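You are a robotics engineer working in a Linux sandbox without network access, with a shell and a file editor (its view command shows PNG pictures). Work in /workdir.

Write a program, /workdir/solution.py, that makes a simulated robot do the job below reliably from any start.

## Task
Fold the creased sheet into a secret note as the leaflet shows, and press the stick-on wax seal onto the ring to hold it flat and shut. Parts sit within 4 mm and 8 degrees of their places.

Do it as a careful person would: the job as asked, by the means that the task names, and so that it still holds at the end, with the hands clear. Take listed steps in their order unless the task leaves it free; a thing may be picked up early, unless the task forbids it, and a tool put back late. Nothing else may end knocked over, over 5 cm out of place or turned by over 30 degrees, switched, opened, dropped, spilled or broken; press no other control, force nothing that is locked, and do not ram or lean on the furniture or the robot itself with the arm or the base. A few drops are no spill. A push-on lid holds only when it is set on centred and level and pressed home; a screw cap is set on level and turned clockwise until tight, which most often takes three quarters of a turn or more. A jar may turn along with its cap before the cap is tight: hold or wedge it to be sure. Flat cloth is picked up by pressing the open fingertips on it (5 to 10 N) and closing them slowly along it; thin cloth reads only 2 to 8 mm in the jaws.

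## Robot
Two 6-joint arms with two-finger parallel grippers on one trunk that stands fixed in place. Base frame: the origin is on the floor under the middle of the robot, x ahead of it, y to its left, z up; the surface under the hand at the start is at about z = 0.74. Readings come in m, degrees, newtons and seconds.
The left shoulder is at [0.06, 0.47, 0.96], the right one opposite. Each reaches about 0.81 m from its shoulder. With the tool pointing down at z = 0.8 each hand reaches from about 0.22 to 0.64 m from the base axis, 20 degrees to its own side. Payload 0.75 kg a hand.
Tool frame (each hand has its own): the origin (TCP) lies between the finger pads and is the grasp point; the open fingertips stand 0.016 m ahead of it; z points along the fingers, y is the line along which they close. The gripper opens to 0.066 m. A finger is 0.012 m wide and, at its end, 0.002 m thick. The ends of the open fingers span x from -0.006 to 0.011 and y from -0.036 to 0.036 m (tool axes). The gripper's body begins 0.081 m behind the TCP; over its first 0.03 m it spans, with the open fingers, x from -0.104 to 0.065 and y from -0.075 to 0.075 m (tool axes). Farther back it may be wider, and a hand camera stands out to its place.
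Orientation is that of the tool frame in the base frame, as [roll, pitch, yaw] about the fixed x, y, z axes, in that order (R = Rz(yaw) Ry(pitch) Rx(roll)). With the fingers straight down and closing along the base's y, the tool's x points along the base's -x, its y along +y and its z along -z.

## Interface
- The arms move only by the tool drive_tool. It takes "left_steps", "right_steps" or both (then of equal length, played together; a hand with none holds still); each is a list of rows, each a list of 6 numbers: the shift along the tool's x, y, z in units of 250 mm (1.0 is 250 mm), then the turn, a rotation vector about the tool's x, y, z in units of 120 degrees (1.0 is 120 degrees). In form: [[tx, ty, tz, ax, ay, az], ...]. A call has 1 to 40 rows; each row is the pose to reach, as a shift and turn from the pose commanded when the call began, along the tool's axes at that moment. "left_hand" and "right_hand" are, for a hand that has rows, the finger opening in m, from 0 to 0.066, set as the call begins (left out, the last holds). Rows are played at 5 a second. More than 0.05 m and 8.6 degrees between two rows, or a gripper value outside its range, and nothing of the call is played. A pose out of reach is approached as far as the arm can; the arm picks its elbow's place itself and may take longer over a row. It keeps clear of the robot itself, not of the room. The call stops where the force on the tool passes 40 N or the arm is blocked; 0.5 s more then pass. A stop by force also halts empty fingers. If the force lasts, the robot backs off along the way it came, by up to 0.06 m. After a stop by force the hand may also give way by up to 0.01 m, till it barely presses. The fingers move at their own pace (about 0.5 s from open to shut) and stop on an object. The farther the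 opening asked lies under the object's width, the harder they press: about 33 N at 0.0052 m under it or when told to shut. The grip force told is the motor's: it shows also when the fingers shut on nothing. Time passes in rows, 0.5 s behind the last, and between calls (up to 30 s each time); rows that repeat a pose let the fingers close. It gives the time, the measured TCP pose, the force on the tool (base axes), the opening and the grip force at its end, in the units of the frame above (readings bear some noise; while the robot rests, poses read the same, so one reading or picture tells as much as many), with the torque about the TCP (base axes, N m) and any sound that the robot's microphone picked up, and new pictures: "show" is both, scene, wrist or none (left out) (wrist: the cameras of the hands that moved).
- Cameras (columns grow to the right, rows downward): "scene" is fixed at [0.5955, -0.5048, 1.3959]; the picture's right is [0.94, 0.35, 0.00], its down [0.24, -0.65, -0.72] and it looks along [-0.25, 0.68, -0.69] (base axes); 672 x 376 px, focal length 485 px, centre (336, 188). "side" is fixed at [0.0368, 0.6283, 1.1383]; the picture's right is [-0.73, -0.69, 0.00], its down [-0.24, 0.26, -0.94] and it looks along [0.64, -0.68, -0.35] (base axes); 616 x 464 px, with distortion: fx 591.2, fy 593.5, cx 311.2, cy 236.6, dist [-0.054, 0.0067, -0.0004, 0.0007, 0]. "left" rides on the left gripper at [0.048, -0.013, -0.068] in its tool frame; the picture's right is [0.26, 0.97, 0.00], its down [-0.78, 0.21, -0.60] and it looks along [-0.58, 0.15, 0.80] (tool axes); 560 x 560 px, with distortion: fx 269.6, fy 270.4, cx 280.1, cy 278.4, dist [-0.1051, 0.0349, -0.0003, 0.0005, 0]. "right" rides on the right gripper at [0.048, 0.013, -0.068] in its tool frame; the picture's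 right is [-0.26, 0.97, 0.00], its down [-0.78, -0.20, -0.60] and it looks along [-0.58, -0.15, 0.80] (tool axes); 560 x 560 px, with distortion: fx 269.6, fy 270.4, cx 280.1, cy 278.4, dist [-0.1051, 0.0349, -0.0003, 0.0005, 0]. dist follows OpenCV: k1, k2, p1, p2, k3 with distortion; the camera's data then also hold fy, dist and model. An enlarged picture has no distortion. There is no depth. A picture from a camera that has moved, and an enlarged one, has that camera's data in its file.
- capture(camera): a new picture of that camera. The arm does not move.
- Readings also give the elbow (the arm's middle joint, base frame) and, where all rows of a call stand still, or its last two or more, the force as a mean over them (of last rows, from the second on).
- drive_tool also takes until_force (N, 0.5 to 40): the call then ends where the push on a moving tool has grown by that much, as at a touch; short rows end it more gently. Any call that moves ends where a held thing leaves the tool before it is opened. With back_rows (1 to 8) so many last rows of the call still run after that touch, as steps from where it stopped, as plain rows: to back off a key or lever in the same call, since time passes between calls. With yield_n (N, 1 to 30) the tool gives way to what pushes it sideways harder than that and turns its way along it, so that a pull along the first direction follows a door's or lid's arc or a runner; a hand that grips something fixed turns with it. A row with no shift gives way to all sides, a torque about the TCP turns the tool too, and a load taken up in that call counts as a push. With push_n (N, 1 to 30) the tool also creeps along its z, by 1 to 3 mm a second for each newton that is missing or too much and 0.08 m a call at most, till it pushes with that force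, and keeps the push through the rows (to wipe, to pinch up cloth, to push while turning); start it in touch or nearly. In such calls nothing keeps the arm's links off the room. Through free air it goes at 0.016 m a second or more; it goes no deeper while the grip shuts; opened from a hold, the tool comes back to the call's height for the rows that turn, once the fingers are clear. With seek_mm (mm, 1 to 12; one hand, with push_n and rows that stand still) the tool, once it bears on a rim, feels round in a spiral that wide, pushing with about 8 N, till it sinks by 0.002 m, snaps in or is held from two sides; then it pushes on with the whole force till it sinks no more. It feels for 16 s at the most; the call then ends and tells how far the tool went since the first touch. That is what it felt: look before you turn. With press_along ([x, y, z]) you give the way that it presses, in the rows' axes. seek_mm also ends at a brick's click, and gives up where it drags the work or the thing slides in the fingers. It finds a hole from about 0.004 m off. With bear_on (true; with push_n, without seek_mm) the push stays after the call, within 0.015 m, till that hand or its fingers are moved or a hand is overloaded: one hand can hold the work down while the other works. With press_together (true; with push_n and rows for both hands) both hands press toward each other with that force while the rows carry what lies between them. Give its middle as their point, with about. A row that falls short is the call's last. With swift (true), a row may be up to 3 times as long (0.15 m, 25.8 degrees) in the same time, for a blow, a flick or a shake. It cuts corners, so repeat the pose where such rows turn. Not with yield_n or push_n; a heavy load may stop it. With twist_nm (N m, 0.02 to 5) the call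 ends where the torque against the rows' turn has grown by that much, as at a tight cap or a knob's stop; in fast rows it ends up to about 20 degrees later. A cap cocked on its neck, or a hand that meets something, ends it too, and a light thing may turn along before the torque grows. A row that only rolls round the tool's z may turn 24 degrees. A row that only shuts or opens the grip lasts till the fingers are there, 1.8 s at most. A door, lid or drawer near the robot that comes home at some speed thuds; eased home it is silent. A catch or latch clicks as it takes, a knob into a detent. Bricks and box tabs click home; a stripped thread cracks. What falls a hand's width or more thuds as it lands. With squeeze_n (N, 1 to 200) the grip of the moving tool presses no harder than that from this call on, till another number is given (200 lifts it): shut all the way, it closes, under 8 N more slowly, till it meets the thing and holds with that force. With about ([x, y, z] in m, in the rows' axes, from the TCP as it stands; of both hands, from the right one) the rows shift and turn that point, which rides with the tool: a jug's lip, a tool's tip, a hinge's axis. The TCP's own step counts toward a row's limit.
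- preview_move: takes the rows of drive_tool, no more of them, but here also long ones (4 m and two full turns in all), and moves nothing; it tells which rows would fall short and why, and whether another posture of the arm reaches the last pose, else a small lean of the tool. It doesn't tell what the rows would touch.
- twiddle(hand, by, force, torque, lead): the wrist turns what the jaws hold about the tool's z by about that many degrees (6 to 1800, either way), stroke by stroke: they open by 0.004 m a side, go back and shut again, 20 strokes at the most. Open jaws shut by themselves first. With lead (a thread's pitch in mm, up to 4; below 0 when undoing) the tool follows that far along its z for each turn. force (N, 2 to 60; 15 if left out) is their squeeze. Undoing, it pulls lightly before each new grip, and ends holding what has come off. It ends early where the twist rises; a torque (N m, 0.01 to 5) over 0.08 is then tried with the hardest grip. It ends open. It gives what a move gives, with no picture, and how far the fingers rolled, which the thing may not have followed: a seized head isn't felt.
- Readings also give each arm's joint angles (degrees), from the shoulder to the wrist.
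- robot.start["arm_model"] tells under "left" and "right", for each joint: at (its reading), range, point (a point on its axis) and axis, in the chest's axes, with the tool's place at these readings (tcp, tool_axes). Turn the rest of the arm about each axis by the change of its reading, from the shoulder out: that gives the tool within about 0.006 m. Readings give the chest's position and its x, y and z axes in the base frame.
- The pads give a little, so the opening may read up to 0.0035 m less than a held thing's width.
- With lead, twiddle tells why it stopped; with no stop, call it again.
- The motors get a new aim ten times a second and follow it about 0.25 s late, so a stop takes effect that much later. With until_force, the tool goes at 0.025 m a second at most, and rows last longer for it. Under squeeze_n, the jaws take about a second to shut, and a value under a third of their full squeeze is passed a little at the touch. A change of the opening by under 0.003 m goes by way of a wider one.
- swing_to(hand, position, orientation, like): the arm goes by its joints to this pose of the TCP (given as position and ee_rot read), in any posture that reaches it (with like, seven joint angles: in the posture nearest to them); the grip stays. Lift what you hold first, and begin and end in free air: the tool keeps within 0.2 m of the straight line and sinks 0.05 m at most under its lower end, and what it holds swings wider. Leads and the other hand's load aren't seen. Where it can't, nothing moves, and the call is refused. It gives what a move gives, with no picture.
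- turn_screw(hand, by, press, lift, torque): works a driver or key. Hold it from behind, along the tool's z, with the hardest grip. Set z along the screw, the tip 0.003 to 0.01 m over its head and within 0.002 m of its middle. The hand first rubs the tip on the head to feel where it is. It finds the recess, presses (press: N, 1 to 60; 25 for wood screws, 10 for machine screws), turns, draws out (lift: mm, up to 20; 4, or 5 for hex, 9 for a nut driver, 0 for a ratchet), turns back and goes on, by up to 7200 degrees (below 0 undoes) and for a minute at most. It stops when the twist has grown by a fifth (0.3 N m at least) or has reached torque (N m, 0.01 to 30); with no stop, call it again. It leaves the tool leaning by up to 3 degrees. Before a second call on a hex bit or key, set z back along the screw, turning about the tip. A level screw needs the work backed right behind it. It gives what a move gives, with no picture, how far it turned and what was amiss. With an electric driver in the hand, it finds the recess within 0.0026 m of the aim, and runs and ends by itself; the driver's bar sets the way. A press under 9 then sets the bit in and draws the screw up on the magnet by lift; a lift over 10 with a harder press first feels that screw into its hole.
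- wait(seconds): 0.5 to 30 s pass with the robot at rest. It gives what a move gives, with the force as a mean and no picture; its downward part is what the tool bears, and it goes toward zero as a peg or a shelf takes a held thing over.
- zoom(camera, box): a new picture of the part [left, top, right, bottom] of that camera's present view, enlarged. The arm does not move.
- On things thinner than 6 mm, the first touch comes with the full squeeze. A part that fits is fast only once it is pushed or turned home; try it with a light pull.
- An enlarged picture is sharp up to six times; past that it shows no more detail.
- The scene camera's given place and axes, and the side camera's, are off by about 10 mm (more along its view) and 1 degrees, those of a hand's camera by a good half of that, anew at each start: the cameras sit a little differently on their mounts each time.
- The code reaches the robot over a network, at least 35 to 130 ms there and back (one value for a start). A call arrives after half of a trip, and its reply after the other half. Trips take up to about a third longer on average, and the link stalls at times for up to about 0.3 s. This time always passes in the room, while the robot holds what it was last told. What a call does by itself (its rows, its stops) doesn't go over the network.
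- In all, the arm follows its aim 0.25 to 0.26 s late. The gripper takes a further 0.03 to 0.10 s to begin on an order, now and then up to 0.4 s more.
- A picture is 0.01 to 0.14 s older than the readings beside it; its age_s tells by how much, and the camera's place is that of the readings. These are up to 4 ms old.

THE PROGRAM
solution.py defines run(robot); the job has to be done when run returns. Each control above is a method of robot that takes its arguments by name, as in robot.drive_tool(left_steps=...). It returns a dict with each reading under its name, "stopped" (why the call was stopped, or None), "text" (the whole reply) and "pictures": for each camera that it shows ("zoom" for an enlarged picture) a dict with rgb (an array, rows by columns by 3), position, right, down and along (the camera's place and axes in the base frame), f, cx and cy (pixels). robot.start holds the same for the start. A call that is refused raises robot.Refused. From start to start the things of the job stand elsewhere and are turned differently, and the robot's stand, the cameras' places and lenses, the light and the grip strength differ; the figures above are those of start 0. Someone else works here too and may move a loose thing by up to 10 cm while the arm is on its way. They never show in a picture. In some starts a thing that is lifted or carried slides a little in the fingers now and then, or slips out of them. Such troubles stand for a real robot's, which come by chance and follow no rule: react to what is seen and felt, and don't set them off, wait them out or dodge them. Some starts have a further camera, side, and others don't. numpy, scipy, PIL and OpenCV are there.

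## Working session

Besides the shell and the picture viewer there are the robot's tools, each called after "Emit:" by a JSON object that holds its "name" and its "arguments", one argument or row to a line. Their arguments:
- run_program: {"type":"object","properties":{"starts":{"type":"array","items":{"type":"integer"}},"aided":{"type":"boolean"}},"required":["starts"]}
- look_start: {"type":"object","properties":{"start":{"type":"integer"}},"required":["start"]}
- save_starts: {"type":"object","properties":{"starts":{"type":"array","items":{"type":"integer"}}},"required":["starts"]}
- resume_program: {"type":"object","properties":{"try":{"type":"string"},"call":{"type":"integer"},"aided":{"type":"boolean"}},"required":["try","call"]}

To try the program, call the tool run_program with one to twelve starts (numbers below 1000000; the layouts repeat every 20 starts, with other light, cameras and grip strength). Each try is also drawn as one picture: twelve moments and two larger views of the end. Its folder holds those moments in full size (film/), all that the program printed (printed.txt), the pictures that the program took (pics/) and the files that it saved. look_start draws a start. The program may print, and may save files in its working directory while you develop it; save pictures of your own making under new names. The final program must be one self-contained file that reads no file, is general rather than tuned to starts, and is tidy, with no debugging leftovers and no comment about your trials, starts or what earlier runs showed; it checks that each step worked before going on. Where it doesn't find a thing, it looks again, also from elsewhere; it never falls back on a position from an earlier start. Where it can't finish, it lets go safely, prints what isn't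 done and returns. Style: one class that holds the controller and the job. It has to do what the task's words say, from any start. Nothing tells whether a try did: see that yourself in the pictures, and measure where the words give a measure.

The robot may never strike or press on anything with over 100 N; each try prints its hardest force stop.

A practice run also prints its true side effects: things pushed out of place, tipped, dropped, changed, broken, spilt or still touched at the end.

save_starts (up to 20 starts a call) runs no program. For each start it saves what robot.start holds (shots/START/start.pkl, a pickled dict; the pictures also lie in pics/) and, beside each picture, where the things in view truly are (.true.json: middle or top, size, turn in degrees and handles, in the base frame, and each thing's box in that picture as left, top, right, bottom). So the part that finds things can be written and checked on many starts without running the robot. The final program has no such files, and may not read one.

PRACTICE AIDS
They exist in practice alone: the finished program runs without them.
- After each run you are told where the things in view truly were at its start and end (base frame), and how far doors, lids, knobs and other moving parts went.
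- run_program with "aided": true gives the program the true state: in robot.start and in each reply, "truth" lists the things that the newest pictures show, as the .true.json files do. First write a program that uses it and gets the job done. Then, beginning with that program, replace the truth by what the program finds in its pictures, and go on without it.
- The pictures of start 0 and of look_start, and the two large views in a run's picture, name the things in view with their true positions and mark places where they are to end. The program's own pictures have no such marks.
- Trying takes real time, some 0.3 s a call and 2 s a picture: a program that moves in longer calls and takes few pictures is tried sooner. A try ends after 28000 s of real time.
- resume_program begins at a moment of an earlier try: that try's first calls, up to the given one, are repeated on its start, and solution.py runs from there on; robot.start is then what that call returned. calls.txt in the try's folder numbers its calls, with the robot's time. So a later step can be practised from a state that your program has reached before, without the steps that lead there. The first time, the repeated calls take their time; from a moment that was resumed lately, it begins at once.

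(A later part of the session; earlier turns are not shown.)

```bash
cd /workdir && cat p2.py
```

```text
# ---- the hands, and the moves they can make ----

def hand_balls(tools, opening):
    """Centres and radii of balls that cover a hand at the given poses; the first eight are the fingers."""
    fingers = [(x, side * (opening / 2 + y), z, radius) for side in (-1, 1) for x, y, z, radius in (
        (0.002, 0.003, 0.004, 0.009), (0, 0.005, -0.012, 0.014), (0, 0.007, -0.032, 0.021), (0, 0.004, -0.056, 0.027))]
    rail = [(0, y, -0.093, 0.02) for y in np.linspace(-0.06, 0.06, 7)]
    body = [(0, 0, -0.125, 0.034), (0, 0, -0.16, 0.038), (0, 0, -0.2, 0.042), (0.03, 0, -0.095, 0.016),
            (0.055, 0, -0.078, 0.015), (-0.05, 0, -0.122, 0.02), (-0.083, 0, -0.114, 0.034)]
    balls = np.array(fingers + rail + body)
    return balls[:, :3] @ np.swapaxes(tools[..., :3, :3], -1, -2) + tools[..., None, :3, 3], balls[:, 3]


def hand_gap(tools, opening, other, other_opening):
    """The least distance between a hand that goes through series of poses and the other hand."""
    (centres, radii), (others, other_radii) = hand_balls(tools, opening), hand_balls(other, other_opening)
    distances = cdist(centres.reshape(-1, 3), others) - other_radii
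    return (distances.min(1).reshape(centres.shape[:-1]) - radii).min((-1, -2))


def posture(shoulder, tools):
    """The arm's six joint angles for tool poses, but for their signs and zeros."""
    ahead = tools[..., :3, 2]
    reach = tools[..., :3, 3] - WRIST_BEHIND * ahead - shoulder
    stretch, across = np.linalg.norm(reach, axis=-1), unit(np.cross(UP, reach))
    rise, dip = (np.arccos(np.clip((stretch ** 2 + a * a - b * b) / (2 * stretch * a), -1, 1))
                 for a, b in ((UPPER_ARM, FOREARM), (FOREARM, UPPER_ARM)))
    forearm = np.cos(dip)[..., None] * unit(reach) + np.sin(dip)[..., None] * np.cross(across, unit(reach))
    pivot = unit(np.cross(forearm, ahead))
    return np.stack([azimuth(reach), -rise - np.arcsin(reach[..., 2] / stretch), rise + dip,
                     np.arctan2((np.cross(across, pivot) * forearm).sum(-1), (across * pivot).sum(-1)),
                     np.arccos(np.clip((forearm * ahead).sum(-1), -1, 1)),
                     np.arctan2((pivot * tools[..., :3, 0]).sum(-1), (pivot * tools[..., :3, 1]).sum(-1))], -1)


def outside(beside, above):
    """The signed distance from a block, given the distances beside and above it."""
    return np.where((beside > 0) & (above > 0), np.hypot(beside, above), np.maximum(beside, above))


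def parked(hand):
    return pose(attitude(np.pi), (0.32, SIDE[hand] * 0.31, TABLE + 0.22))


def on_arc(along, radius, angle):
    """In a crease's frame, a point on its panel's way over."""
    return np.array([along, -radius * np.cos(angle), radius * np.sin(angle)])


def hold_options(step):
    """Ways to hold the sheet down with shut fingers that lean away from the work: above the spot, and on it."""
    away = SIDE[OTHER[WORKER[step]]] * 90
    holds = [touch((*spot, 0), attitude(heading * DEG, lean * DEG, (away + swing) * DEG)) for spot in HOLD_SPOTS[step]
             for lean in (25, 38) for swing in (0, -35, 35) for heading in (180, 135, 225, away)]
    heights = [(centres[8:, 2] - radii[8:]).min() for centres, radii in (hand_balls(hold, 0) for hold in holds)]
    return np.array([(lifted(hold, 0.05), hold) for hold, height in zip(holds, heights) if height > 0.03])


def lift_options(fold, angles):
    """Ways to slide the lower of the open fingers under a panel and lead it over its crease."""
    radius = (0.044, 0.028, 0.028, 0.036)[fold]
    alongs = {FLAP: (0, -0.05, 0.05), HEM: (0, -0.05, 0.05, -0.1, 0.1)}.get(fold, (0,))
    skews = (0, -15, 15) if fold in (FLAP, HEM) else (0, -22, 22, -45, 45, -62, 62)
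    under, options = max(angles[fold] - 12 * DEG, 0.4 * angles[fold], 0.002 / radius), []
    for along, skew, facing, last_lean in product(alongs, skews, (1, -1), (25, 40)):
        back = (skew - 90) * DEG
        leans = np.array([45, (35 + last_lean) / 2, *[last_lean] * 5]) * DEG
        arc = [tip_at(on_arc(along, radius, angle), attitude(back + facing * np.pi / 2, lean, back), facing * WIDE / 2)
               for angle, lean in zip(np.linspace(under, 160 * DEG, 7), leans)]
        start = shifted(arc[0], bearing(back) * 0.034)
        options.append([lifted(start, 0.05), start, *arc, lifted(arc[3], 0.05)])
    return crease_frames(angles)[fold] @ np.array(options)


def press_options(fold, angles):
    """Ways to push a standing panel down with shut fingers, and the first and last spot to press on its crease."""
    radius, span = ((0.04, 0.03), (0.026, 0.01), (0.026, 0.01), (0.034, 0.025))[fold]
    alongs = {FLAP: (0, -0.05, 0.05), HEM: (0, -0.05, 0.05, -0.09, 0.09)}.get(fold, (0,))
    leans, headings, options = ((12, 0), (20, 0), (20, -50), (20, 50)), (-90, 90, -65, -115, 65, 115), []
    for along, (lean, swing), heading in product(alongs, leans, headings):
        rotation = attitude(heading * DEG, lean * DEG, (swing - 90) * DEG)
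        push = [tip_at(on_arc(along, *at), rotation) for at in np.linspace((radius, 50 * DEG), (0.018, 160 * DEG), 5)]
        start = shifted(push[0], (0, -0.015, 0))
        spots = [touch((along + side * span, 0.0045, 0), rotation) for side in (-1, 1)]
        options.append([lifted(start, 0.05), start, *push, *spots, lifted(spots[1], 0.05)])
    return crease_frames(angles)[fold] @ np.array(options)


def pinch_options(angles):
    """Ways to pinch the edge of hem or flap: three poses of approach, one that carries the sheet, three that let go."""
    for fold, radius, alongs in ((FLAP, 0.044, (0, -0.04, 0.04)), (HEM, 0.037, (0, -0.06, 0.06))):
        if angles[fold] >= 100 * DEG:
            continue
        for skew, along, heading in product((0, -28 * DEG, 28 * DEG), alongs, (0, np.pi)):
            grasp, carry = (tip_at(on_arc(along, radius + 0.005 * abs(skew), angle),
                                   attitude(heading, np.pi / 2 - angle, -np.pi / 2) @ turn((0, skew, 0)))
                            for angle in np.maximum(angles[fold], (45 * DEG, CARRIED_ANGLES[fold])))
            start = shifted(grasp, (0, -0.021 * np.clip(2.25 - angles[fold] / (20 * DEG), 0, 1), 0))
            above = shifted(start, (0, -0.02 * (angles[fold] > 30 * DEG) * np.cos(angles[fold]), 0.05))
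            if fold == HEM:
                leave = [lifted(carry, 0.025), lifted(grasp, 0.002),
                         shifted(grasp, (0, -0.025, 0.002)), shifted(grasp, (0, -0.025, 0.05))]
            else:
                leave = [lifted(carry, z) for z in (0.006, 0.003, 0.03, 0.06)]
            yield fold, crease_frames(angles)[fold] @ np.array([above, start, grasp, *leave])


def seal_grasp(lean):
    """In the frame of the seal's underside, the tool's pose that holds it by its rim."""
    return tip_at((0, 0, 0.005 * np.sin(lean)), attitude(-np.pi / 2, lean, -np.pi / 2))


def seal_options():
    """The way to set the seal on the ring, and ways to press its middle and its two sides with shut fingers."""
    setting = shifted(seal_grasp(0), RING)
    presses = [[touch(RING + (0, y, SEAL_THICKNESS), attitude(heading * DEG, lean * DEG, -np.pi / 2))
                for y in (0.013, 0, -0.008)] for lean in (5, 15) for heading in (270, 225, 180)]
    return (np.array([(lifted(setting, 0.04), setting)]),
            np.array([(lifted(spots[0], 0.03), *spots) for spots in presses]))


class NoteFolder:
    """The controller of both arms, and the job."""

    def __init__(self, robot):
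        self.robot, self.reading = robot, robot.start
        self.troubles = (RuntimeError, ValueError, robot.Refused)

        # Each arm: its build, its camera's mount, and the estimate of its errors.
        self.links, self.mount = {}, {}
        for hand in HANDS:
            self.read_build(hand)
        self.errors = {hand: np.zeros(18) for hand in HANDS}
        self.finger_fits = {hand: [] for hand in HANDS}
        self.calibrated = set()

        # Each arm's motion: the joints as commanded and as wanted, the way they last went, their lag for either way.
        self.aim, self.goal, self.mover = {}, {}, "left"
        self.way = {hand: np.ones(6) for hand in HANDS}
        self.lag = {hand: {1: -DEAD_BAND, -1: DEAD_BAND.copy()} for hand in HANDS}
        self.opening = {hand: WIDE for hand in HANDS}

        # The table: where it is bare, its bounds, and the room added after the arm came near the trunk.
        self.free = np.zeros(CHART.shape[:2])
        self.far, self.near, self.left, self.trunk_margin = (0.8, 0), 0.1, 0.5, 0.0

        # The seal: its frame, where it was taken from, its holder, the tool's pose on it, and the ring it goes to.
        self.seal, self.seal_home, self.holder, self.grasp, self.ring = None, None, None, None, RING
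        self.pressed = False

        # The sheet: its sightings, the ways it has lain, and the fold whose angle is in doubt.
        self.sightings, self.lays, self.lay, self.covariance, self.doubted = [], [], None, None, None
        self.expect((*WORK_AREA_MIDDLE, 0), FRESH_ANGLES, 0.2)

    # ---- kinematics ----

    def read_build(self, hand):
        """Take an arm's links and its camera's mount from the first readings."""
        model, chest = self.reading["arm_model"][hand], np.array(self.reading["chest position"])
        u, _, v = np.linalg.svd(np.array(model["tool_axes"]).T)
        links = self.links[hand] = {"axes": unit(np.array(model["axis"])[JOINTS]),
                                    "points": np.array(model["point"])[JOINTS] + chest,
                                    "at": np.array(model["at"])[JOINTS] * DEG,
                                    "signs": np.array([-SIDE[hand], 1, 1, -SIDE[hand], 1, -SIDE[hand]]),
                                    "tool": pose(u @ v, np.array(model["tcp"]) + chest)}
        links["zeros"] = links["at"] - links["signs"] * posture(self.shoulder(hand), links["tool"])
        self.mount[hand] = np.linalg.inv(self.read_pose(hand)) @ camera_pose(self.reading["pictures"][hand])

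    def read_pose(self, hand):
        rotation = Rotation.from_euler("xyz", self.reading[hand + "_ee_rot"], degrees=True).as_matrix()
        return pose(rotation, self.reading[hand + "_position"])

    def shoulder(self, hand):
        return self.links[hand]["points"][1]

    def chain(self, hand, joints):
        """The joints' axes, points on them and the tool's pose, as the motors tell them."""
        links = self.links[hand]
        rotation, shift, axes, points = np.eye(3), np.zeros(3), [], []
        for axis, point, angle in zip(links["axes"], links["points"], joints - links["at"]):
            axes.append(rotation @ axis)
            points.append(rotation @ point + shift)
            rotation = rotation @ turn(axis * angle)
            shift = points[-1] - rotation @ point
        return np.array(axes), np.array(points), pose(rotation, shift) @ links["tool"]

    def invert(self, hand, target, joints):
        """The joint angles, near the given ones, at which the motors tell a pose."""
        for _ in range(40):
            axes, points, tool = self.chain(hand, joints)
            miss = np.r_[target[:3, 3] - tool[:3, 3], turn_vector(target[:3, :3] @ tool[:3, :3].T)]
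            if np.abs(miss).max() < 1e-6:
                return joints
            slope = np.vstack([np.cross(axes, tool[:3, 3] - points).T, axes.T])
            step = np.linalg.solve(slope.T @ slope + 1e-7 * np.eye(6), slope.T @ miss)
            joints = joints + step * min(1, 0.3 / np.abs(step).max())
        raise RuntimeError(f"the {hand} arm cannot reach {target[:3, 3].round(3)}")

    def joints(self, hand, tool=None):
        """The joint readings, made fine by means of the tool's reading."""
        coarse = np.array(self.reading[hand + "_joint angles"])[JOINTS] * DEG
        return self.invert(hand, self.read_pose(hand) if tool is None else tool, coarse)

    def base_error(self, hand, errors):
        centre = self.shoulder(hand)
        return pose(position=centre) @ nudge(errors[6:12]) @ pose(position=-centre)

    def true_pose(self, hand, joints=None, errors=None):
        """Where the tool truly is, by the estimate of the arm's errors."""
        joints = self.joints(hand) if joints is None else joints
        errors = self.errors[hand] if errors is None else errors
        return self.base_error(hand, errors) @ self.chain(hand, joints + errors[:6])[2]

    def true_camera(self, hand, joints, errors):
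        return self.true_pose(hand, joints, errors) @ self.mount[hand] @ nudge(errors[12:18])

    def rough_joints(self, hand, targets):
        """Nearly the joint readings that truly put the tool at one or many poses."""
        links, errors = self.links[hand], self.errors[hand]
        angles = posture(self.shoulder(hand), np.linalg.inv(self.base_error(hand, errors)) @ targets)
        return wrap(links["zeros"] + links["signs"] * angles - errors[:6])

    def solve(self, hand, target):
        """The joint readings that truly put the tool at a pose."""
        errors = self.errors[hand]
        seed = self.rough_joints(hand, target) + errors[:6]
        return self.invert(hand, np.linalg.inv(self.base_error(hand, errors)) @ target, seed) - errors[:6]

    def sag(self, hand, joints):
        """How far the joints give way under the arm's weight."""
        axes, points, tool = self.chain(hand, joints)
        masses = [(0.8, (points[1] + points[2]) / 2, 1), (0.7, (points[2] + points[4]) / 2, 2),
                  (0.9, apply(tool, (-0.012, 0, -0.125)), 5)]
        torque = sum(np.cross(centre - points, -9.81 * mass * UP) * (np.arange(6) <= last)[:, None]
                     for mass, centre, last in masses)
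        return SAG_PER_NM * (axes * torque).sum(1)

    def bend(self, hand, joints, force):
        """How far the soft joints must be led on for the fingers' end to bear down with a force."""
        axes, points, tool = self.chain(hand, joints)
        return (axes * np.cross(apply(tool, (TIP_SIDE, 0, TIP_AHEAD)) - points, -force * UP)).sum(1) / STIFFNESS

    # ---- motion ----

    def sync(self, hand):
        """Make the commanded pose a known one: the pose where the hand stands."""
        joints = self.joints(hand)
        self.reading = self.robot.swing_to(hand=hand, position=self.reading[hand + "_position"],
                                           orientation=self.reading[hand + "_ee_rot"],
                                           like=self.reading[hand + "_joint angles"])
        self.aim[hand], self.goal[hand] = joints, self.joints(hand)

    def play(self, hand, aims):
        """Command a series of joint positions."""
        self.mover, rows = hand, [self.chain(hand, self.aim[hand])[2]]
        for aim in aims:
            rows += between(rows[-1], self.chain(hand, aim)[2], 0.045, 8 * DEG)
        while len(rows) > 1:
            relative = [np.linalg.inv(rows[0]) @ row for row in rows[1:21]]
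            steps = [np.r_[row[:3, 3] / 0.25, turn_vector(row[:3, :3]) / (120 * DEG)].tolist() for row in relative]
            self.reading = self.robot.drive_tool(**{hand + "_steps": steps, hand + "_hand": self.opening[hand]})
            if self.reading["stopped"] or "out of reach" in self.reading["text"]:
                self.trunk_margin += 0.004 * ("robot's body" in self.reading["text"])
                raise RuntimeError(f"the {hand} hand was stopped: {self.reading['stopped'] or 'out of reach'}")
            rows = rows[len(steps):]
        self.aim[hand] = aims[-1]

    def aim_for(self, hand, joints, way):
        """The command at which joints that come the given way stop at these readings."""
        return joints - self.sag(hand, joints) - np.where(way > 0, self.lag[hand][1], self.lag[hand][-1])

    def follow(self, hand, track):
        """Go through a series of joint readings, with sag and friction allowed for."""
        aims = []
        for joints in track:
            moved = np.abs(joints - self.goal[hand]) > 0.04 * DEG
            self.way[hand] = np.where(moved, np.sign(joints - self.goal[hand]), self.way[hand])
            self.goal[hand] = np.where(moved, joints, self.goal[hand])
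            aims.append(self.aim_for(hand, joints, self.way[hand]))
        self.play(hand, aims)

    def track(self, hand, poses, step):
        """The joint readings along straight lines through true poses."""
        track = [self.solve(hand, waypoint) for start, end in zip(poses, poses[1:])
                 for waypoint in between(start, end, step, min(7 * DEG, step * 8))]
        if np.abs(np.diff([self.solve(hand, poses[0]), *track], axis=0)).max() > np.pi / 2:
            raise RuntimeError(f"the {hand} wrist cannot turn that far")
        return track

    def glide(self, hand, poses, step=0.01, force=0.0):
        """Go along straight lines through the given true poses, bearing down on the way if asked."""
        track = self.track(hand, [self.true_pose(hand), *poses], step)
        self.follow(hand, [joints + self.bend(hand, joints, force) for joints in track])

    def rise(self, hand, height=0.05):
        self.glide(hand, [lifted(self.true_pose(hand), height)], 0.012)

    def settle(self, hand, target, within=0.0012):
        """Correct the hand in free air till it rests at the target, and learn the joints' friction."""
        for _ in range(6):
            joints = self.joints(hand)
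            if np.linalg.norm((self.true_pose(hand, joints) - target)[:3, 3]) < within:
                break
            goal = self.solve(hand, target)
            way = np.sign(goal - joints)
            wanted = np.abs(goal - joints) > np.array([0.04, 0.04, 0.04, 0.1, 0.1, 0.3]) * DEG
            aim = np.where(wanted, self.aim_for(hand, goal, way), self.aim[hand])
            self.play(hand, [(self.aim[hand] + aim) / 2, aim])
            miss = np.clip(self.joints(hand) - goal, -0.3 * DEG, 0.3 * DEG)
            for sign in (1, -1):
                learnt = self.lag[hand][sign] + 0.7 * miss * (wanted & (way == sign))
                self.lag[hand][sign] = np.clip(learnt, -sign * DEAD_BAND - DEG, -sign * DEAD_BAND + DEG)
            self.way[hand] = np.where(wanted, way, self.way[hand])
        self.goal[hand] = self.joints(hand)
        if np.linalg.norm((self.true_pose(hand) - target)[:3, 3]) > 0.005:
            raise RuntimeError(f"the {hand} hand does not get to its place")

    def push(self, hand, target, force, rows=1):
        """Go the last bit down to a place, and bear on it with a force for so many rows."""
        joints = self.solve(hand, target)
        bent = joints + self.bend(hand, joints, force)
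        self.follow(hand, [*np.linspace(self.joints(hand), joints, 3)[1:],
                           *np.linspace(joints, bent, 3 + int(force / 5))[1:], *[bent] * rows])
        if (self.true_pose(hand) - target)[2, 3] > 0.0035:
            raise RuntimeError(f"something is under the {hand} hand")

    def bear(self, hand, target, force, rows=1):
        """Come to rest just above a place, then push on it."""
        self.glide(hand, [lifted(target, 0.005)], 0.008)
        self.settle(hand, lifted(target, 0.004))
        self.push(hand, target, force, rows)

    def travel(self, hand, target, opening=WIDE):
        """Rise, cross over by the joints clear of the other hand, and come down to the target."""
        if self.true_pose(hand)[2, 3] < TABLE + 0.05:
            self.rise(hand)
        here, routes = self.true_pose(hand), []
        for aside in (0, 0.04, 0.08, 0.12):
            ends = [shifted(end, (0, SIDE[hand] * aside, max(0, TABLE + 0.11 - end[2, 3]))) for end in (here, target)]
            first, last = (self.rough_joints(hand, end) for end in ends)
            count = int(np.max(np.abs(last - first) / np.repeat([3 * DEG, 6 * DEG], 3))) + 2
            crossing = np.linspace(first, last, count)
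            gap = self.open_room(hand, np.array([self.true_pose(hand, joints) for joints in crossing]))
            routes.append((min(gap, AMPLE) - aside / 50, ends, crossing))
            if gap > AMPLE:
                break
        _, ends, crossing = max(routes, key=lambda route: route[0])
        self.opening[hand] = opening
        self.follow(hand, [*self.track(hand, [here, ends[0]], 0.02), *crossing[1:-1], self.solve(hand, ends[1]),
                           *self.track(hand, [ends[1], target], 0.015)])

    def grip(self, hand, opening):
        if opening != self.opening[hand]:
            self.opening[hand] = opening
            self.play(hand, [self.aim[hand]] * 3)

    def loaded(self, hand):
        """Whether a hand holds the seal."""
        return self.opening[hand] == 0 and self.reading[hand + "_gripper_width"] > 0.03

    def park(self, hand):
        """Take a hand up and out of the way; it opens unless it holds the seal."""
        if hand not in self.aim:
            tool = self.read_pose(hand)
            up = tool[2, :3] * 0.015 / 0.25 * (tool[2, 3] < TABLE + 0.15)
            self.reading = self.robot.drive_tool(**{hand + "_steps": [[*(up * k), 0, 0, 0] for k in range(6)],
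                                                    hand + "_hand": self.opening[hand]})
            self.sync(hand)
        if np.linalg.norm((self.true_pose(hand) - parked(hand))[:3, 3]) > 0.05:
            self.travel(hand, parked(hand), 0 if self.loaded(hand) else WIDE)
```

```bash
cd /workdir && cat p1.py
```

```text
"""Fold a creased sheet into a secret note and close it with a stick-on seal.

The hand cameras fit a model of the hinged sheet to its outline. That gives the sheet's place, its fold angles and
the errors of both arms. For each step the sheet is moved to where there is room, one hand holds it down and the
other works; then a new look decides whether the step is done or has to be repeated.
"""
from itertools import product

import cv2
import numpy as np
from scipy.spatial.distance import cdist
from scipy.spatial.transform import Rotation

DEG = np.pi / 180
TABLE = 0.74
UP = np.array([0.0, 0.0, 1.0])

# The sheet, in its own frame: x along the long creases, y from the flap toward the hem.
HALF_LENGTH, HALF_MIDDLE, HEM_WIDTH, FLAP_WIDTH, CORNER_LEG = 0.1397, 0.046, 0.055, 0.069, 0.065
HINGE_HEIGHTS = [0.00035, 0.00025, 0.00025, 0.00075]
RING, RING_RADIUS = np.array([0, -0.018, 0.0015]), 0.0245

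# The angles of flap, left corner, right corner and hem in their various states.
FRESH_ANGLES = np.array([17.8, 16.0, 16.0, 19.9]) * DEG
CARRIED_ANGLES = np.array([90.0, 0.0, 0.0, 65.0]) * DEG
PINCHED_ANGLES = np.array([49.0, 0.0, 0.0, 26.0]) * DEG
PRESSED_ANGLES = np.array([174.0, 162.0, 162.0, 170.0]) * DEG
HELD_ANGLES = np.array([180.0, 162.0, 162.0, 170.0]) * DEG
FOLDED_ANGLES = np.array([165.0, 150.0, 150.0, 160.0]) * DEG
SEALED_ANGLE = 175 * DEG

# The seal and its holder.
SEAL_THICKNESS, STAR_AREA, SEAL_TOLERANCE = 0.004, 245e-6, 0.003
HOLDER_TOP, HOLDER_BEHIND, HOLDER_RADIUS = TABLE + 0.045, 0.032, 0.056

# The job's steps: the hand that works, the spots where the other may hold the sheet, and views that show each fold.
FLAP, LEFT_CORNER, RIGHT_CORNER, HEM, SEAL = STEPS = range(5)
STEP_NAMES = ("front flap", "left corner", "right corner", "hem", "seal")
WORKER = ("right", "left", "left", "left", "right")
HOLD_SPOTS = ([(x, 0.036) for x in (-0.115, -0.08, 0.08, 0.115)],
              [(0.02, -0.028), (0.045, -0.028), (0.07, -0.028)],
              [(-0.02, -0.028), (-0.055, -0.028), (-0.095, -0.033)],
              [(x, -0.034) for x in (-0.095, -0.05, 0.05, 0.095)],
              [(x, 0.02) for x in (-0.115, -0.09, 0.09, 0.115)])
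VIEW_SWINGS = ((22, -28), (22, 2, -12), (-28, -6), (22, -28))

# The fingertips' forces, how far a dragging fingertip trails its command, and the attempts allowed for a step.
DRAG_FORCE, HOLD_FORCE, PRESS_FORCE, SEAL_FORCE = 6.5, 8, 12, 18
DRAG_LAG, ATTEMPTS = 0.007, 10

# The arms: the six moving joints, their stiffness (N m/rad), their dead band from friction, and their safe range.
HANDS = ("left", "right")
OTHER, SIDE = {"left": "right", "right": "left"}, {"left": 1, "right": -1}
JOINTS = [0, 1, 3, 4, 5, 6]
STIFFNESS = np.array([43.0, 265.0, 227.0, 10.0, 37.0, 10.0])
DEAD_BAND = np.array([0.12, 0.85, 0.5, 0.28, 0.35, 0.25]) * DEG
SAFE_JOINTS = np.array([(-160, -90, 30, -160, 10, -170), (160, 68, 165, 160, 122, 170)]) * DEG
SAG_PER_NM = 0.145 * DEG
UPPER_ARM, FOREARM, WRIST_BEHIND = 0.306, 0.3, 0.2
WIDE, SEAL_OPENING, TIP_AHEAD, TIP_SIDE = 0.066, 0.058, 0.016, 0.0026
TIP_CORNERS = np.array([(TIP_SIDE + x, y, TIP_AHEAD) for x in (-0.005, 0.005) for y in (-0.0024, 0.0024)])

# How far each arm may be off (six joints, its base, its camera's mount), and a single picture's pose.
ARM_SPREAD = np.r_[np.array([1.5, 1.5, 1.5, 3, 2, 2]) * DEG, [0.006] * 3, [0.9 * DEG] * 3,
                   0.004, 0.004, 0.009, [0.6 * DEG] * 3]
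PICTURE_SPREAD = np.r_[[0.0004] * 3, [0.1 * DEG] * 3]

# The room: the robot's trunk, the leaflet's backward slope, a grid over the table, and places to put the sheet.
TRUNK_FRONT, TRUNK_TOP, WORK_AREA_RIGHT, LEAFLET_SLOPE = 0.178, 0.84, -0.28, 0.45
WORK_AREA_MIDDLE = (0.42, 0.13)
CHART = np.stack(np.meshgrid(np.arange(0.1, 0.8, 0.004), np.arange(-0.08, 0.441, 0.01), [TABLE]), -1)[:, :, 0]
STATIONS = np.mgrid[0.29:0.471:0.012, -0.062:0.196:0.016].reshape(2, -1).T

# Grades of room around the balls that cover a hand; as these are too large, a slight overlap still passes.
AMPLE, ENOUGH, TIGHT = 0.02, 0.01, -0.008


# ---- geometry ----

def turn(vector):
    """The rotation matrix of a rotation vector."""
    return cv2.Rodrigues(np.asarray(vector, float))[0]


def turn_vector(matrix):
    return Rotation.from_matrix(matrix).as_rotvec()


def pose(rotation=np.eye(3), position=(0, 0, 0)):
    out = np.eye(4)
    out[:3, :3], out[:3, 3] = rotation, position
    return out


def nudge(six):
    """The pose given by a shift and a rotation vector."""
    return pose(turn(six[3:]), six[:3])


def unnudge(frame):
    """A pose's shift and rotation vector, smooth also for the smallest turns."""
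    if np.trace(frame[:3, :3]) < 2.99:
        return np.r_[frame[:3, 3], cv2.Rodrigues(frame[:3, :3])[0][:, 0]]
    return np.r_[frame[:3, 3], (frame[[2, 0, 1], [1, 2, 0]] - frame[[1, 2, 0], [2, 0, 1]]) / 2]


def apply(frame, points):
    return np.asarray(points) @ frame[:3, :3].T + frame[:3, 3]


def unit(vectors):
    return vectors / (np.linalg.norm(vectors, axis=-1, keepdims=True) + 1e-12)


def wrap(angle):
    return (angle + np.pi) % (2 * np.pi) - np.pi


def bearing(angle):
    """The level unit vector with this azimuth."""
    return np.stack([np.cos(angle), np.sin(angle), np.zeros(np.shape(angle))], -1)


def azimuth(vector):
    return np.arctan2(vector[..., 1], vector[..., 0])


def on_table(places):
    """The frames of one or many places (x, y, turn) on the table."""
    x, y, spin = np.moveaxis(np.asarray(places, float), -1, 0)
    frames = np.tile(pose(position=UP * TABLE), (*x.shape, 1, 1))
    frames[..., 0, 0], frames[..., 0, 1], frames[..., 0, 3] = np.cos(spin), -np.sin(spin), x
    frames[..., 1, 0], frames[..., 1, 1], frames[..., 1, 3] = np.sin(spin), np.cos(spin), y
    return frames


def place_of(frame):
    return np.r_[frame[:2, 3], azimuth(frame[:3, 0])]


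def stations(spin):
    return np.c_[STATIONS, np.full(len(STATIONS), spin)]


def attitude(heading, lean=0.0, back=0.0):
    """Fingers down, the camera's side toward `heading`, the wrist leaning toward `back`."""
    return turn(np.cross(UP, bearing(back)) * lean) @ turn(UP * heading) @ np.diag([1.0, -1.0, -1.0])


def tip_at(point, rotation, across=0.0):
    """The tool's pose that puts the fingers' end, `across` beside the middle, on a point."""
    return pose(rotation, np.asarray(point) - rotation @ [TIP_SIDE, across, TIP_AHEAD])


def touch(point, rotation):
    """The tool's pose that rests the lowest part of the shut fingers on a point."""
    corners = TIP_CORNERS @ rotation.T
    weight = np.exp((corners[:, 2].min() - corners[:, 2]) / 2e-4)
    return pose(rotation, point - weight @ corners / weight.sum())


def shifted(frame, shift):
    return pose(position=shift) @ frame


def lifted(frame, height):
    return shifted(frame, UP * height)


def between(start, end, step, step_turn=6 * DEG):
    """Poses on the straight way from start (left out) to end."""
    spin = turn_vector(start[:3, :3].T @ end[:3, :3])
    shift = end[:3, 3] - start[:3, 3]
    count = int(max(np.linalg.norm(shift) / step, np.linalg.norm(spin) / step_turn)) + 1
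    return [pose(start[:3, :3] @ turn(spin * t), start[:3, 3] + shift * t) for t in np.arange(1, count + 1) / count]


# ---- pictures and fitting ----

def project(picture, points):
    """Pixel indices of points given in the camera's frame."""
    depth = np.maximum(points[..., 2], 1e-3)
    x, y = points[..., 0] / depth, points[..., 1] / depth
    k = picture.get("dist", np.zeros(5))
    r2 = np.minimum(x * x + y * y, 4)
    gain = 1 + k[0] * r2 + k[1] * r2 * r2
    u = x * gain + 2 * k[2] * x * y + k[3] * (r2 + 2 * x * x)
    v = y * gain + k[2] * (r2 + 2 * y * y) + 2 * k[3] * x * y
    return np.stack([picture["cx"] + picture["f"] * u, picture["cy"] + picture.get("fy", picture["f"]) * v], -1) - 0.5


def rays(picture, pixels):
    """The directions, in the camera's frame, in which pixels look."""
    matrix = np.array([[picture["f"], 0, picture["cx"]], [0, picture["fy"], picture["cy"]], [0, 0, 1]])
    flat = cv2.undistortPoints(np.reshape(pixels, (-1, 1, 2)) + 0.5, matrix, np.array(picture["dist"]))
    return cv2.convertPointsToHomogeneous(flat).reshape(*np.shape(pixels)[:-1], 3)


def camera_pose(picture):
    u, _, v = np.linalg.svd(np.array([picture["right"], picture["down"], picture["along"]]).T)
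    return pose(u @ v, picture["position"])


def sample(image, pixels):
    """The image's values at any array of pixel positions; zero outside it."""
    flat = np.clip(pixels.reshape(-1, 2), -9, 9999).astype("f4")
    padded = np.pad(flat, ((0, -len(flat) % 1024 or 1024), (0, 0))).reshape(-1, 1024, 2)
    values = cv2.remap(image, padded, None, cv2.INTER_LINEAR).reshape(-1, *image.shape[2:])
    return values[:len(flat)].reshape(*pixels.shape[:-1], *image.shape[2:])


def covered(outlines, ways):
    """Whether rays from the camera pass through any of some convex outlines, all in the camera's frame."""
    walls = [np.cross(outline, np.roll(outline, -1, 0)) * np.sign(np.linalg.det(outline[:3])) for outline in outlines]
    return np.any([(ways @ wall.T > 0).all(-1) for wall in walls], 0)


def greenness(rgb):
    return (rgb[..., 1] - (rgb[..., 0] + rgb[..., 2]) / 2) / (rgb[..., 1] + 8)


def is_table(rgb):
    return (greenness(rgb) > 0.12) & (rgb[..., 1] > 45)


def is_paper(rgb):
    return (greenness(rgb) < 0.09) & (rgb.min(-1) > 80)


def finger_lines(opening):
    """The edges of the fingers that a hand's camera sees against the room, in the tool's frame."""
    lines = np.array([[(7.5, 0, 16), (-2.2, 0, 16)], [(-2.2, 0, 16), (-18.5, 4.5, -30)],
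                      [(7.5, 2.35, 16), (13.8, 15.76, -15)]]) * 1e-3 + [0, opening / 2, 0]
    return np.concatenate([lines, lines * [1, -1, 1]])


def normals(picture, points, ways):
    """Pixels of points in the camera's frame and the unit normals of the edges through them."""
    pixels = project(picture, points)
    return pixels, unit(project(picture, points + unit(ways) * 1e-4) - pixels)[:, ::-1] * [1, -1]


def find_steps(image, pixels, outward, reach, judge):
    """Search along each normal for the strongest step that `judge` accepts; gives its pixel and success."""
    offsets = np.arange(-reach - 4, reach + 4.01, 0.5)
    profiles = sample(image, pixels[:, None] + offsets[:, None] * outward[:, None])
    middle = np.arange(8, len(offsets) - 8)
    level, accepted = judge(profiles, middle - 7, middle + 7)
    strength = np.where(accepted, level[:, middle - 2] - level[:, middle + 2], 0)
    around = middle[strength.argmax(1), None] + np.arange(-4, 4)
    weight = np.take_along_axis(np.maximum(-np.diff(level), 0), around, 1) ** 2
    shift = (weight * (offsets[around] + 0.25)).sum(1) / (weight.sum(1) + 1e-9)
    return pixels + shift[:, None] * outward, strength.max(1) > 10


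def paper_to_table(profiles, inner, outer):
    """For colour profiles, their level and where they pass from paper to table."""
    level, green = (profiles[..., 0] + profiles[..., 2]) / 2, greenness(profiles)
    return level, ((green[:, outer] > green[:, inner] + 0.06) & (green[:, outer] > 0.1) & (green[:, inner] < 0.09)
                   & (level[:, inner] > 60) & (level[:, inner] > 1.25 * level[:, outer]))


def finger_to_room(profiles, inner, outer):
    """For grey profiles, their darkness and where they pass from a finger to something brighter."""
    finger, beyond = profiles[:, inner], profiles[:, outer]
    return -profiles, (finger < 80) & (finger > 0) & (beyond > 1.5 * finger + 20)


def slopes(function, x):
    """A function's value and its Jacobian."""
    value = function(x)
    return value, np.array([function(x + step) - value for step in np.eye(len(x)) * 1e-6]).T * 1e6


def refine(residuals, guess, spread, scale, rounds=3):
    """Robust least squares with a prior around zero; gives the solution, its residuals and weighted slopes."""
    prior = np.diag(np.asarray(spread) ** -2.0)
    for _ in range(rounds):
        miss, slope = slopes(residuals, guess)
        weight = 1 / (scale ** 2 + miss ** 2)
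        information = prior + slope.T @ (slope * weight[:, None])
        guess = guess - np.linalg.solve(information, prior @ guess + slope.T @ (weight * miss))
    return guess, residuals(guess), slope * np.sqrt(weight)[:, None]


def condense(slope, miss, scale, noise):
    """Boil pixel residuals down to a few whitened rows, allowing for noise that all of them share."""
    basis, rows = np.linalg.qr(slope)
    white = np.linalg.inv(np.linalg.cholesky(np.eye(len(rows)) + (rows * noise ** 2) @ rows.T))
    return white @ rows, white @ basis.T @ (miss / np.hypot(scale, miss))


# ---- the sheet's shape ----

def hinge(fold, angle):
    """A panel's frame in that of its crease; the crease's axis lies a little above the paper."""
    return lifted(nudge([0, 0, 0, -angle, 0, 0]) @ pose(position=-UP * HINGE_HEIGHTS[fold]), HINGE_HEIGHTS[fold])


def crease_frames(angles):
    """For each crease its frame: origin in its middle, x along it, its unfolded panel toward -y, z up."""
    flap = pose(position=(0, -HALF_MIDDLE, 0))
    flap_back = flap @ hinge(FLAP, angles[FLAP]) @ nudge([0, 0, 0, 0, np.pi, 0])
    corners = [flap_back @ nudge([-side * (HALF_LENGTH - CORNER_LEG / 2), CORNER_LEG / 2 - FLAP_WIDTH, 0,
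                                  0, 0, -side * np.pi / 4]) for side in (-1, 1)]
    return [flap, *corners, nudge([0, HALF_MIDDLE, 0, 0, 0, np.pi])]


def panels(angles):
    """The outlines of flap, left corner, right corner, hem and middle, in the sheet's frame."""
    a, b, c = HALF_LENGTH, HALF_LENGTH - CORNER_LEG, CORNER_LEG / np.sqrt(2)
    stub = CORNER_LEG - FLAP_WIDTH
    corner = [(-c, 0), (0, -c), (c, 0)]
    shapes = [[(-a, 0), (-a, stub), (-b, -FLAP_WIDTH), (b, -FLAP_WIDTH), (a, stub), (a, 0)], corner, corner,
              [(-a, 0), (-a, -HEM_WIDTH), (a, -HEM_WIDTH), (a, 0)],
              [(-a, -HALF_MIDDLE), (a, -HALF_MIDDLE), (a, HALF_MIDDLE), (-a, HALF_MIDDLE)]]
    frames = [frame @ hinge(fold, angles[fold]) for fold, frame in enumerate(crease_frames(angles))] + [np.eye(4)]
    return [np.array(shape) @ frame[:3, :2].T + frame[:3, 3] for shape, frame in zip(shapes, frames)]


def edge_weights(spacing):
    """Matrices that turn the panels' stacked vertices into points along their edges, and into the edges' ways."""
    shapes = panels(FRESH_ANGLES)
    vertices = np.vstack(shapes)
    pick, points, ways, first = np.eye(len(vertices)), [], [], 0
    for shape in shapes:
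        for i in (1, 3) if shape is shapes[-1] else range(len(shape)):
            a, b = pick[first + i], pick[first + (i + 1) % len(shape)]
            count = int(np.linalg.norm((b - a) @ vertices) / spacing)
            points += [a + (b - a) * (k + 0.5) / count for k in range(count)]
            ways += [b - a] * count
        first += len(shape)
    return np.array(points), np.array(ways)


EDGE_POINTS, EDGE_WAYS = edge_weights(0.004)
```

```bash
cd /workdir && cat dev.py | head -120; ls runs | tail -40; cat sum.sh
```

```text
# ======== dev ========
import pickle,time,builtins,traceback
np.set_printoptions(precision=1,suppress=True,linewidth=170)
_log=open('log.txt','w')
def print(*a): builtins.print(*a,file=_log,flush=True)
NAMES=('front flap','left corner','right corner','hem')
def logged(name,show=lambda s,a,r:'',state=False):
    def method(s,*a,**k):
        try: r=getattr(NoteFolder,name)(s,*a,**k)
        except Exception as e:
            if not getattr(e,'told',0): print('!! t%.0f'%s.reading['t'],name,repr(e)[:200],s.tr(),[l for l in s.reading.get('text','').split('\n') if 'reach' in l or 'stop' in l]); e.told=1
            raise
        text=show(s,a,r)
        if text is not None: print('t%.0f'%s.reading['t'],name,text,s.tr() if state else '')
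        return r
    return method
def mm(p): return np.array(p)*[1e3,1e3,1/DEG]
class Dev(NoteFolder):
    def __init__(s,robot,real=None):
        if real is None: return NoteFolder.__init__(s,robot)
        class R: start=robot; Refused=real.Refused
        NoteFolder.__init__(s,R); s.robot=real; s.reading=real.start
    def truth(s): return {t['name']:t for t in (s.reading.get('truth') or [])}
    def tr(s):
        T=s.truth(); o='| T '+' '.join('%.0f'%abs(T['creased sheet '+n]['now']) if 'creased sheet '+n in T else '-' for n in NAMES)
        t=T.get('creased sheet')
        if t: o+=' (%.0f %.0f %.0f)'%(t['centre'][0]*1e3,t['centre'][1]*1e3,t['yaw'])
        return o
    def ts(s):
        t=s.truth().get('stick-on wax seal'); return '| TS %s %s %s'%(t['centre'],t['yaw'],t['tilt']) if t else ''
    def est(s): return 'E %s %s'%((s.angles()/DEG).round(),mm(s.place()).round())
    def cnt(s): return '%d/%d'%(s.lastfit['matched'],s.lastfit['missed'])
    def fit_sheet(s,*a):
        s.lastfit=NoteFolder.fit_sheet(s,*a); return s.lastfit
    def recognise(s,*a):
        if len(a[0])>1 or not s.sightings: s.rec=[{k:v for k,v in p.items() if k!='image'} for p in a[0]]; s.save('rec_%.0f'%s.reading['t']); del s.rec
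        r=NoteFolder.recognise(s,*a)
        if r: s.lastfit=r[-1]
        if len(r)>1: print('  views',[('%d/%d'%(g['matched'],g['missed']),(g['angles']/DEG).round().tolist()) for g in r])
        elif r: pass
        else: print('  not recognised',s.cnt())
        return r
    def take_in(s,p,g):
        g['lay']=len(s.lays)-1; x=s.surprise(g) if s.sightings else 0
        s.sur=x; r=NoteFolder.take_in(s,p,g)
        if r and x: print('  new lay, surprise %.0f'%x,s.cnt(),s.est(),s.tr())
        return r
    def locate(s):
        logged('locate',lambda s,a,r:s.cnt()+' '+s.est(),True)(s)
    def confirm(s,p):
        h=p['hand']; a=s.true_pose(h)[:3,3]-s.sheet()[:3,3]; s.sur=-1
        try: return logged('confirm',lambda s,a,r:None)(s,p)
        finally: print('  confirm',h,s.cnt(),'sur %.0f'%s.sur,'d',(s.true_pose(h)[:3,3]-s.sheet()[:3,3]-a)*1e3)
    calibrate=logged('calibrate',lambda s,a,r:'%s n%d fingers %d far %s near/left %s %s'%(a[0],len(s.sightings),len(s.finger_fits[a[0]]),np.array(s.far)*1e3,np.array([s.near,s.left])*1e3,s.est()),True)
    find_seal=logged('find_seal',lambda s,a,r:'%s z%.0f holder %s %s'%(mm(place_of(s.seal)),s.seal[2,3]*1e3,s.holder is not None and s.holder[:2]*1e3,s.ts()))
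    drag=logged('drag',lambda s,a,r:mm(a[0]),True)
    turn_sheet=logged('turn_sheet',lambda s,a,r:'%s -> %s fold %s'%(mm(a[0]),mm(s.place()),s.doubted),True)
    plan_turn=logged('plan_turn',lambda s,a,r:'%s fold %d skew %.0f %s -> %s'%(r[0],r[1],r[2][2][0,2]*60,mm(r[3][0]),mm(r[3][-1])))
    bring=logged('bring',lambda s,a,r:'%d margin %.1f'%(a[0],1e3*s.plan(a[0],[s.place()])[0][0]),True)
    pick_seal=logged('pick_seal',lambda s,a,r:'%s w %.4f %s'%(mm(place_of(s.seal)),s.reading['right_gripper_width'],s.ts()))
    set_seal=logged('set_seal',lambda s,a,r:'ring %s grasp %s %s'%(s.ring*1e3,mm(place_of(s.grasp)),s.ts()),True)
    check_grasp=logged('check_grasp',lambda s,a,r:'miss %s ring %s z %.1f'%((s.seal[:3,3]-apply(s.sheet(),s.ring))*1e3,s.ring[:2]*1e3,s.seal[2,3]*1e3))
    for _n in ('travel','settle','bear','glide','park','prepare'): locals()[_n]=logged(_n,lambda s,a,r:None)
    def fold(s,step):
        if s.angles()[step]<=FOLDED_ANGLES[step]: s.mark('f%d'%step)
        return logged('fold',lambda s,a,r:None if r else a[0],True)(s,step)
    def seal_note(s):
        s.mark('seal'); return logged('seal_note',lambda s,a,r:'%s miss %.1f %s'%(r,s.seal_miss()*1e3,s.ts()),True)(s)
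    def save(s,name): pickle.dump({k:v for k,v in s.__dict__.items() if k not in('robot','reading','troubles') and not callable(v)},open(name+'.pkl','wb'))
    def load(s,path): s.__dict__.update(pickle.load(open(path,'rb')))
    def mark(s,name):
        name+='_%.0f'%s.reading['t']; s.save(name); builtins.print('MARK',name,s.reading['t'],file=open('marks.txt','a'))
def snap(f,*cams):
    for c in cams: f.robot.capture(camera=c)
def resume(robot,start,path):
    f=Dev(pickle.load(open(f'/workdir/shots/{start}/start.pkl','rb')),robot); f.load('/workdir/runs/'+path); f.ring=RING if f.ring is None else f.ring; print('resumed',f.est(),f.tr()); return f
def run(robot):
    t=time.time()
    try: f=Dev(robot); f.run(); print('END t%.0f'%f.reading['t'],f.tr(),f.ts(),'real %.0f'%(time.time()-t))
    except Exception: print(traceback.format_exc()[-900:]); raise

def which(robot,run):
    import glob
    for m in glob.glob('/workdir/runs/%s_*/marks.txt'%run):
        for l in open(m):
            if abs(float(l.split()[2])-robot.start['t'])<0.06:
                k=m.split('/')[-2]; return resume(robot,int(k[9:])%20,k+'/'+l.split()[1]+'.pkl')
    raise Exception('no mark at %s'%robot.start['t'])
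def trace(f):
    def settle(h,t,*a):
        NoteFolder.settle(f,h,t,*a); print('   settle',h,(f.true_pose(h)-t)[:3,3]*1e3)
    def push(h,t,*a):
        NoteFolder.push(f,h,t,*a); print('   push',h,(f.true_pose(h)-t)[:3,3]*1e3,f.reading[h+'_contact_force'])
    f.settle=settle; f.push=push
051_start136
051_start137
051_start138
051_start139
052_start141
052_start144
052_start146
052_start154
052_start155
052_start156
052_start176
052_start196
053_start1000
053_start1001
053_start1002
053_start1003
053_start1004
053_start1005
053_start1006
053_start1007
053_start1008
053_start1009
054_start1010
054_start1011
054_start1012
054_start1013
054_start1014
054_start1015
054_start1016
054_start1017
054_start1018
054_start1019
055_start202
055_start203
055_start208
055_start212
055_start215
055_start216
055_start218
055_start219
#!/bin/bash
n=${1:-$(ls -d runs/* | tail -1 | cut -c6-8)}; for d in runs/${n}_*; do echo "== $d"; grep '!!\|Not done\|END\|Trace\|seal_note True' $d/log.txt | cut -c1-${2:-170} | head -14; done
python3 - $n <<'P'
import glob,re,sys
for d in sorted(glob.glob('runs/%s_*'%sys.argv[1])):
    L=open(d+'/log.txt').read().split('\n'); out=[]
    for i,l in enumerate(L):
        m=re.match(r't\d+ fold (\d) \| T (\d+) (\d+) (\d+) (\d+)',l)
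        if m and 'confirm' in L[i-1] and 'bring' in L[i-2]:
            k=int(m[1]); b=re.search(r'T (\d+) (\d+) (\d+) (\d+)',L[i-2])
            if b and int(b[k+1])>65:
                c=L[i-1].split(); dd=[float(x) for x in re.search(r'\[(.*)\]',L[i-1])[1].split()]
                out.append('%d:%s(%.1f,%.1f)->%s%s'%(k,c[2],dd[0],dd[1],m[k+2],'!!' if int(m[k+2])<150 else ''))
    print(d[9:],' '.join(out),'| picks',sum('pick_seal' in l for l in L),'checks',sum('check_grasp' in l for l in L))
P
```

```bash
cd /workdir && ls runs/055_start216 runs/055_start216/film; grep -n -i "stop\|trouble" runs/055_start216/log.txt | cut -c1-260; echo; grep -n -i "stop\|trouble" runs/055_start215/log.txt | cut -c1-260
```

```text
runs/055_start216:
calls.txt
f0_273.pkl
f0_314.pkl
f0_88.pkl
f1_384.pkl
f1_486.pkl
f2_564.pkl
f2_674.pkl
f3_1030.pkl
f3_779.pkl
f3_862.pkl
f3_924.pkl
f3_969.pkl
film
film.png
log.txt
marks.txt
pics
printed.txt
rec_1030.pkl
rec_1106.pkl
rec_1223.pkl
rec_1347.pkl
rec_18.pkl
rec_218.pkl
rec_273.pkl
rec_384.pkl
rec_486.pkl
rec_564.pkl
rec_674.pkl
rec_779.pkl
rec_862.pkl
rec_924.pkl
seal_1106.pkl
seal_1223.pkl
seal_1347.pkl
solution.py

runs/055_start216/film:
00_0s.png
01_37s.png
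02_100s.png
03_147s.png
04_206s.png
05_331s.png
06_462s.png
07_708s.png
08_830s.png
09_974s.png
10_1201s.png
11_1362s.png
49:!! t536 bear RuntimeError('the left hand was stopped: out of reach') | T 180 180 16 18 (368 -67 -2) ["left hand out of reach, approached as far as the arm can: row 6 (row 6: the arm would meet the robot's body; short by 0.009 m and 1.0 degrees)"]
86:!! t897 settle RuntimeError('the left hand was stopped: stopped in row 2 (right hand): the force on the tool passed its limit at 40 N (the readings are from after the stop); the commanded pose is now the measured on | T 179 176 162 154 (340 -29 -3) ['stops 
93:!! t951 fold RuntimeError('the left hand was stopped: stopped in row 3 (right hand): the force on the tool passed its limit at 40 N (the readings are from after the stop); the commanded pose is now the measured on | T 179 176 162 86 (338 -42 -5) ['stops so 
98:!! t1003 settle RuntimeError('the left hand was stopped: stopped in row 2 (right hand): the force on the tool passed its limit at 40 N (the readings are from after the stop); the commanded pose is now the measured on | T 179 176 162 158 (339 -48 -4) ['stops
120:!! t1189 glide RuntimeError('dropped') | T 180 180 180 180 (357 -44 -6) ['stops so far: 3, the hardest at 40 N']

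12:!! t124 turn_sheet RuntimeError('the left hand was stopped: stopped in row 1 (left hand): the force on the tool passed its limit at 40 N (the readings are from after the stop); the commanded pose is now the measured one | T 31 16 16 19 (308 167 107) ['stops
84:!! t879 glide RuntimeError('dropped') | T 180 180 180 180 (338 22 -2) ['stops so far: 1, the hardest at 40 N']
```

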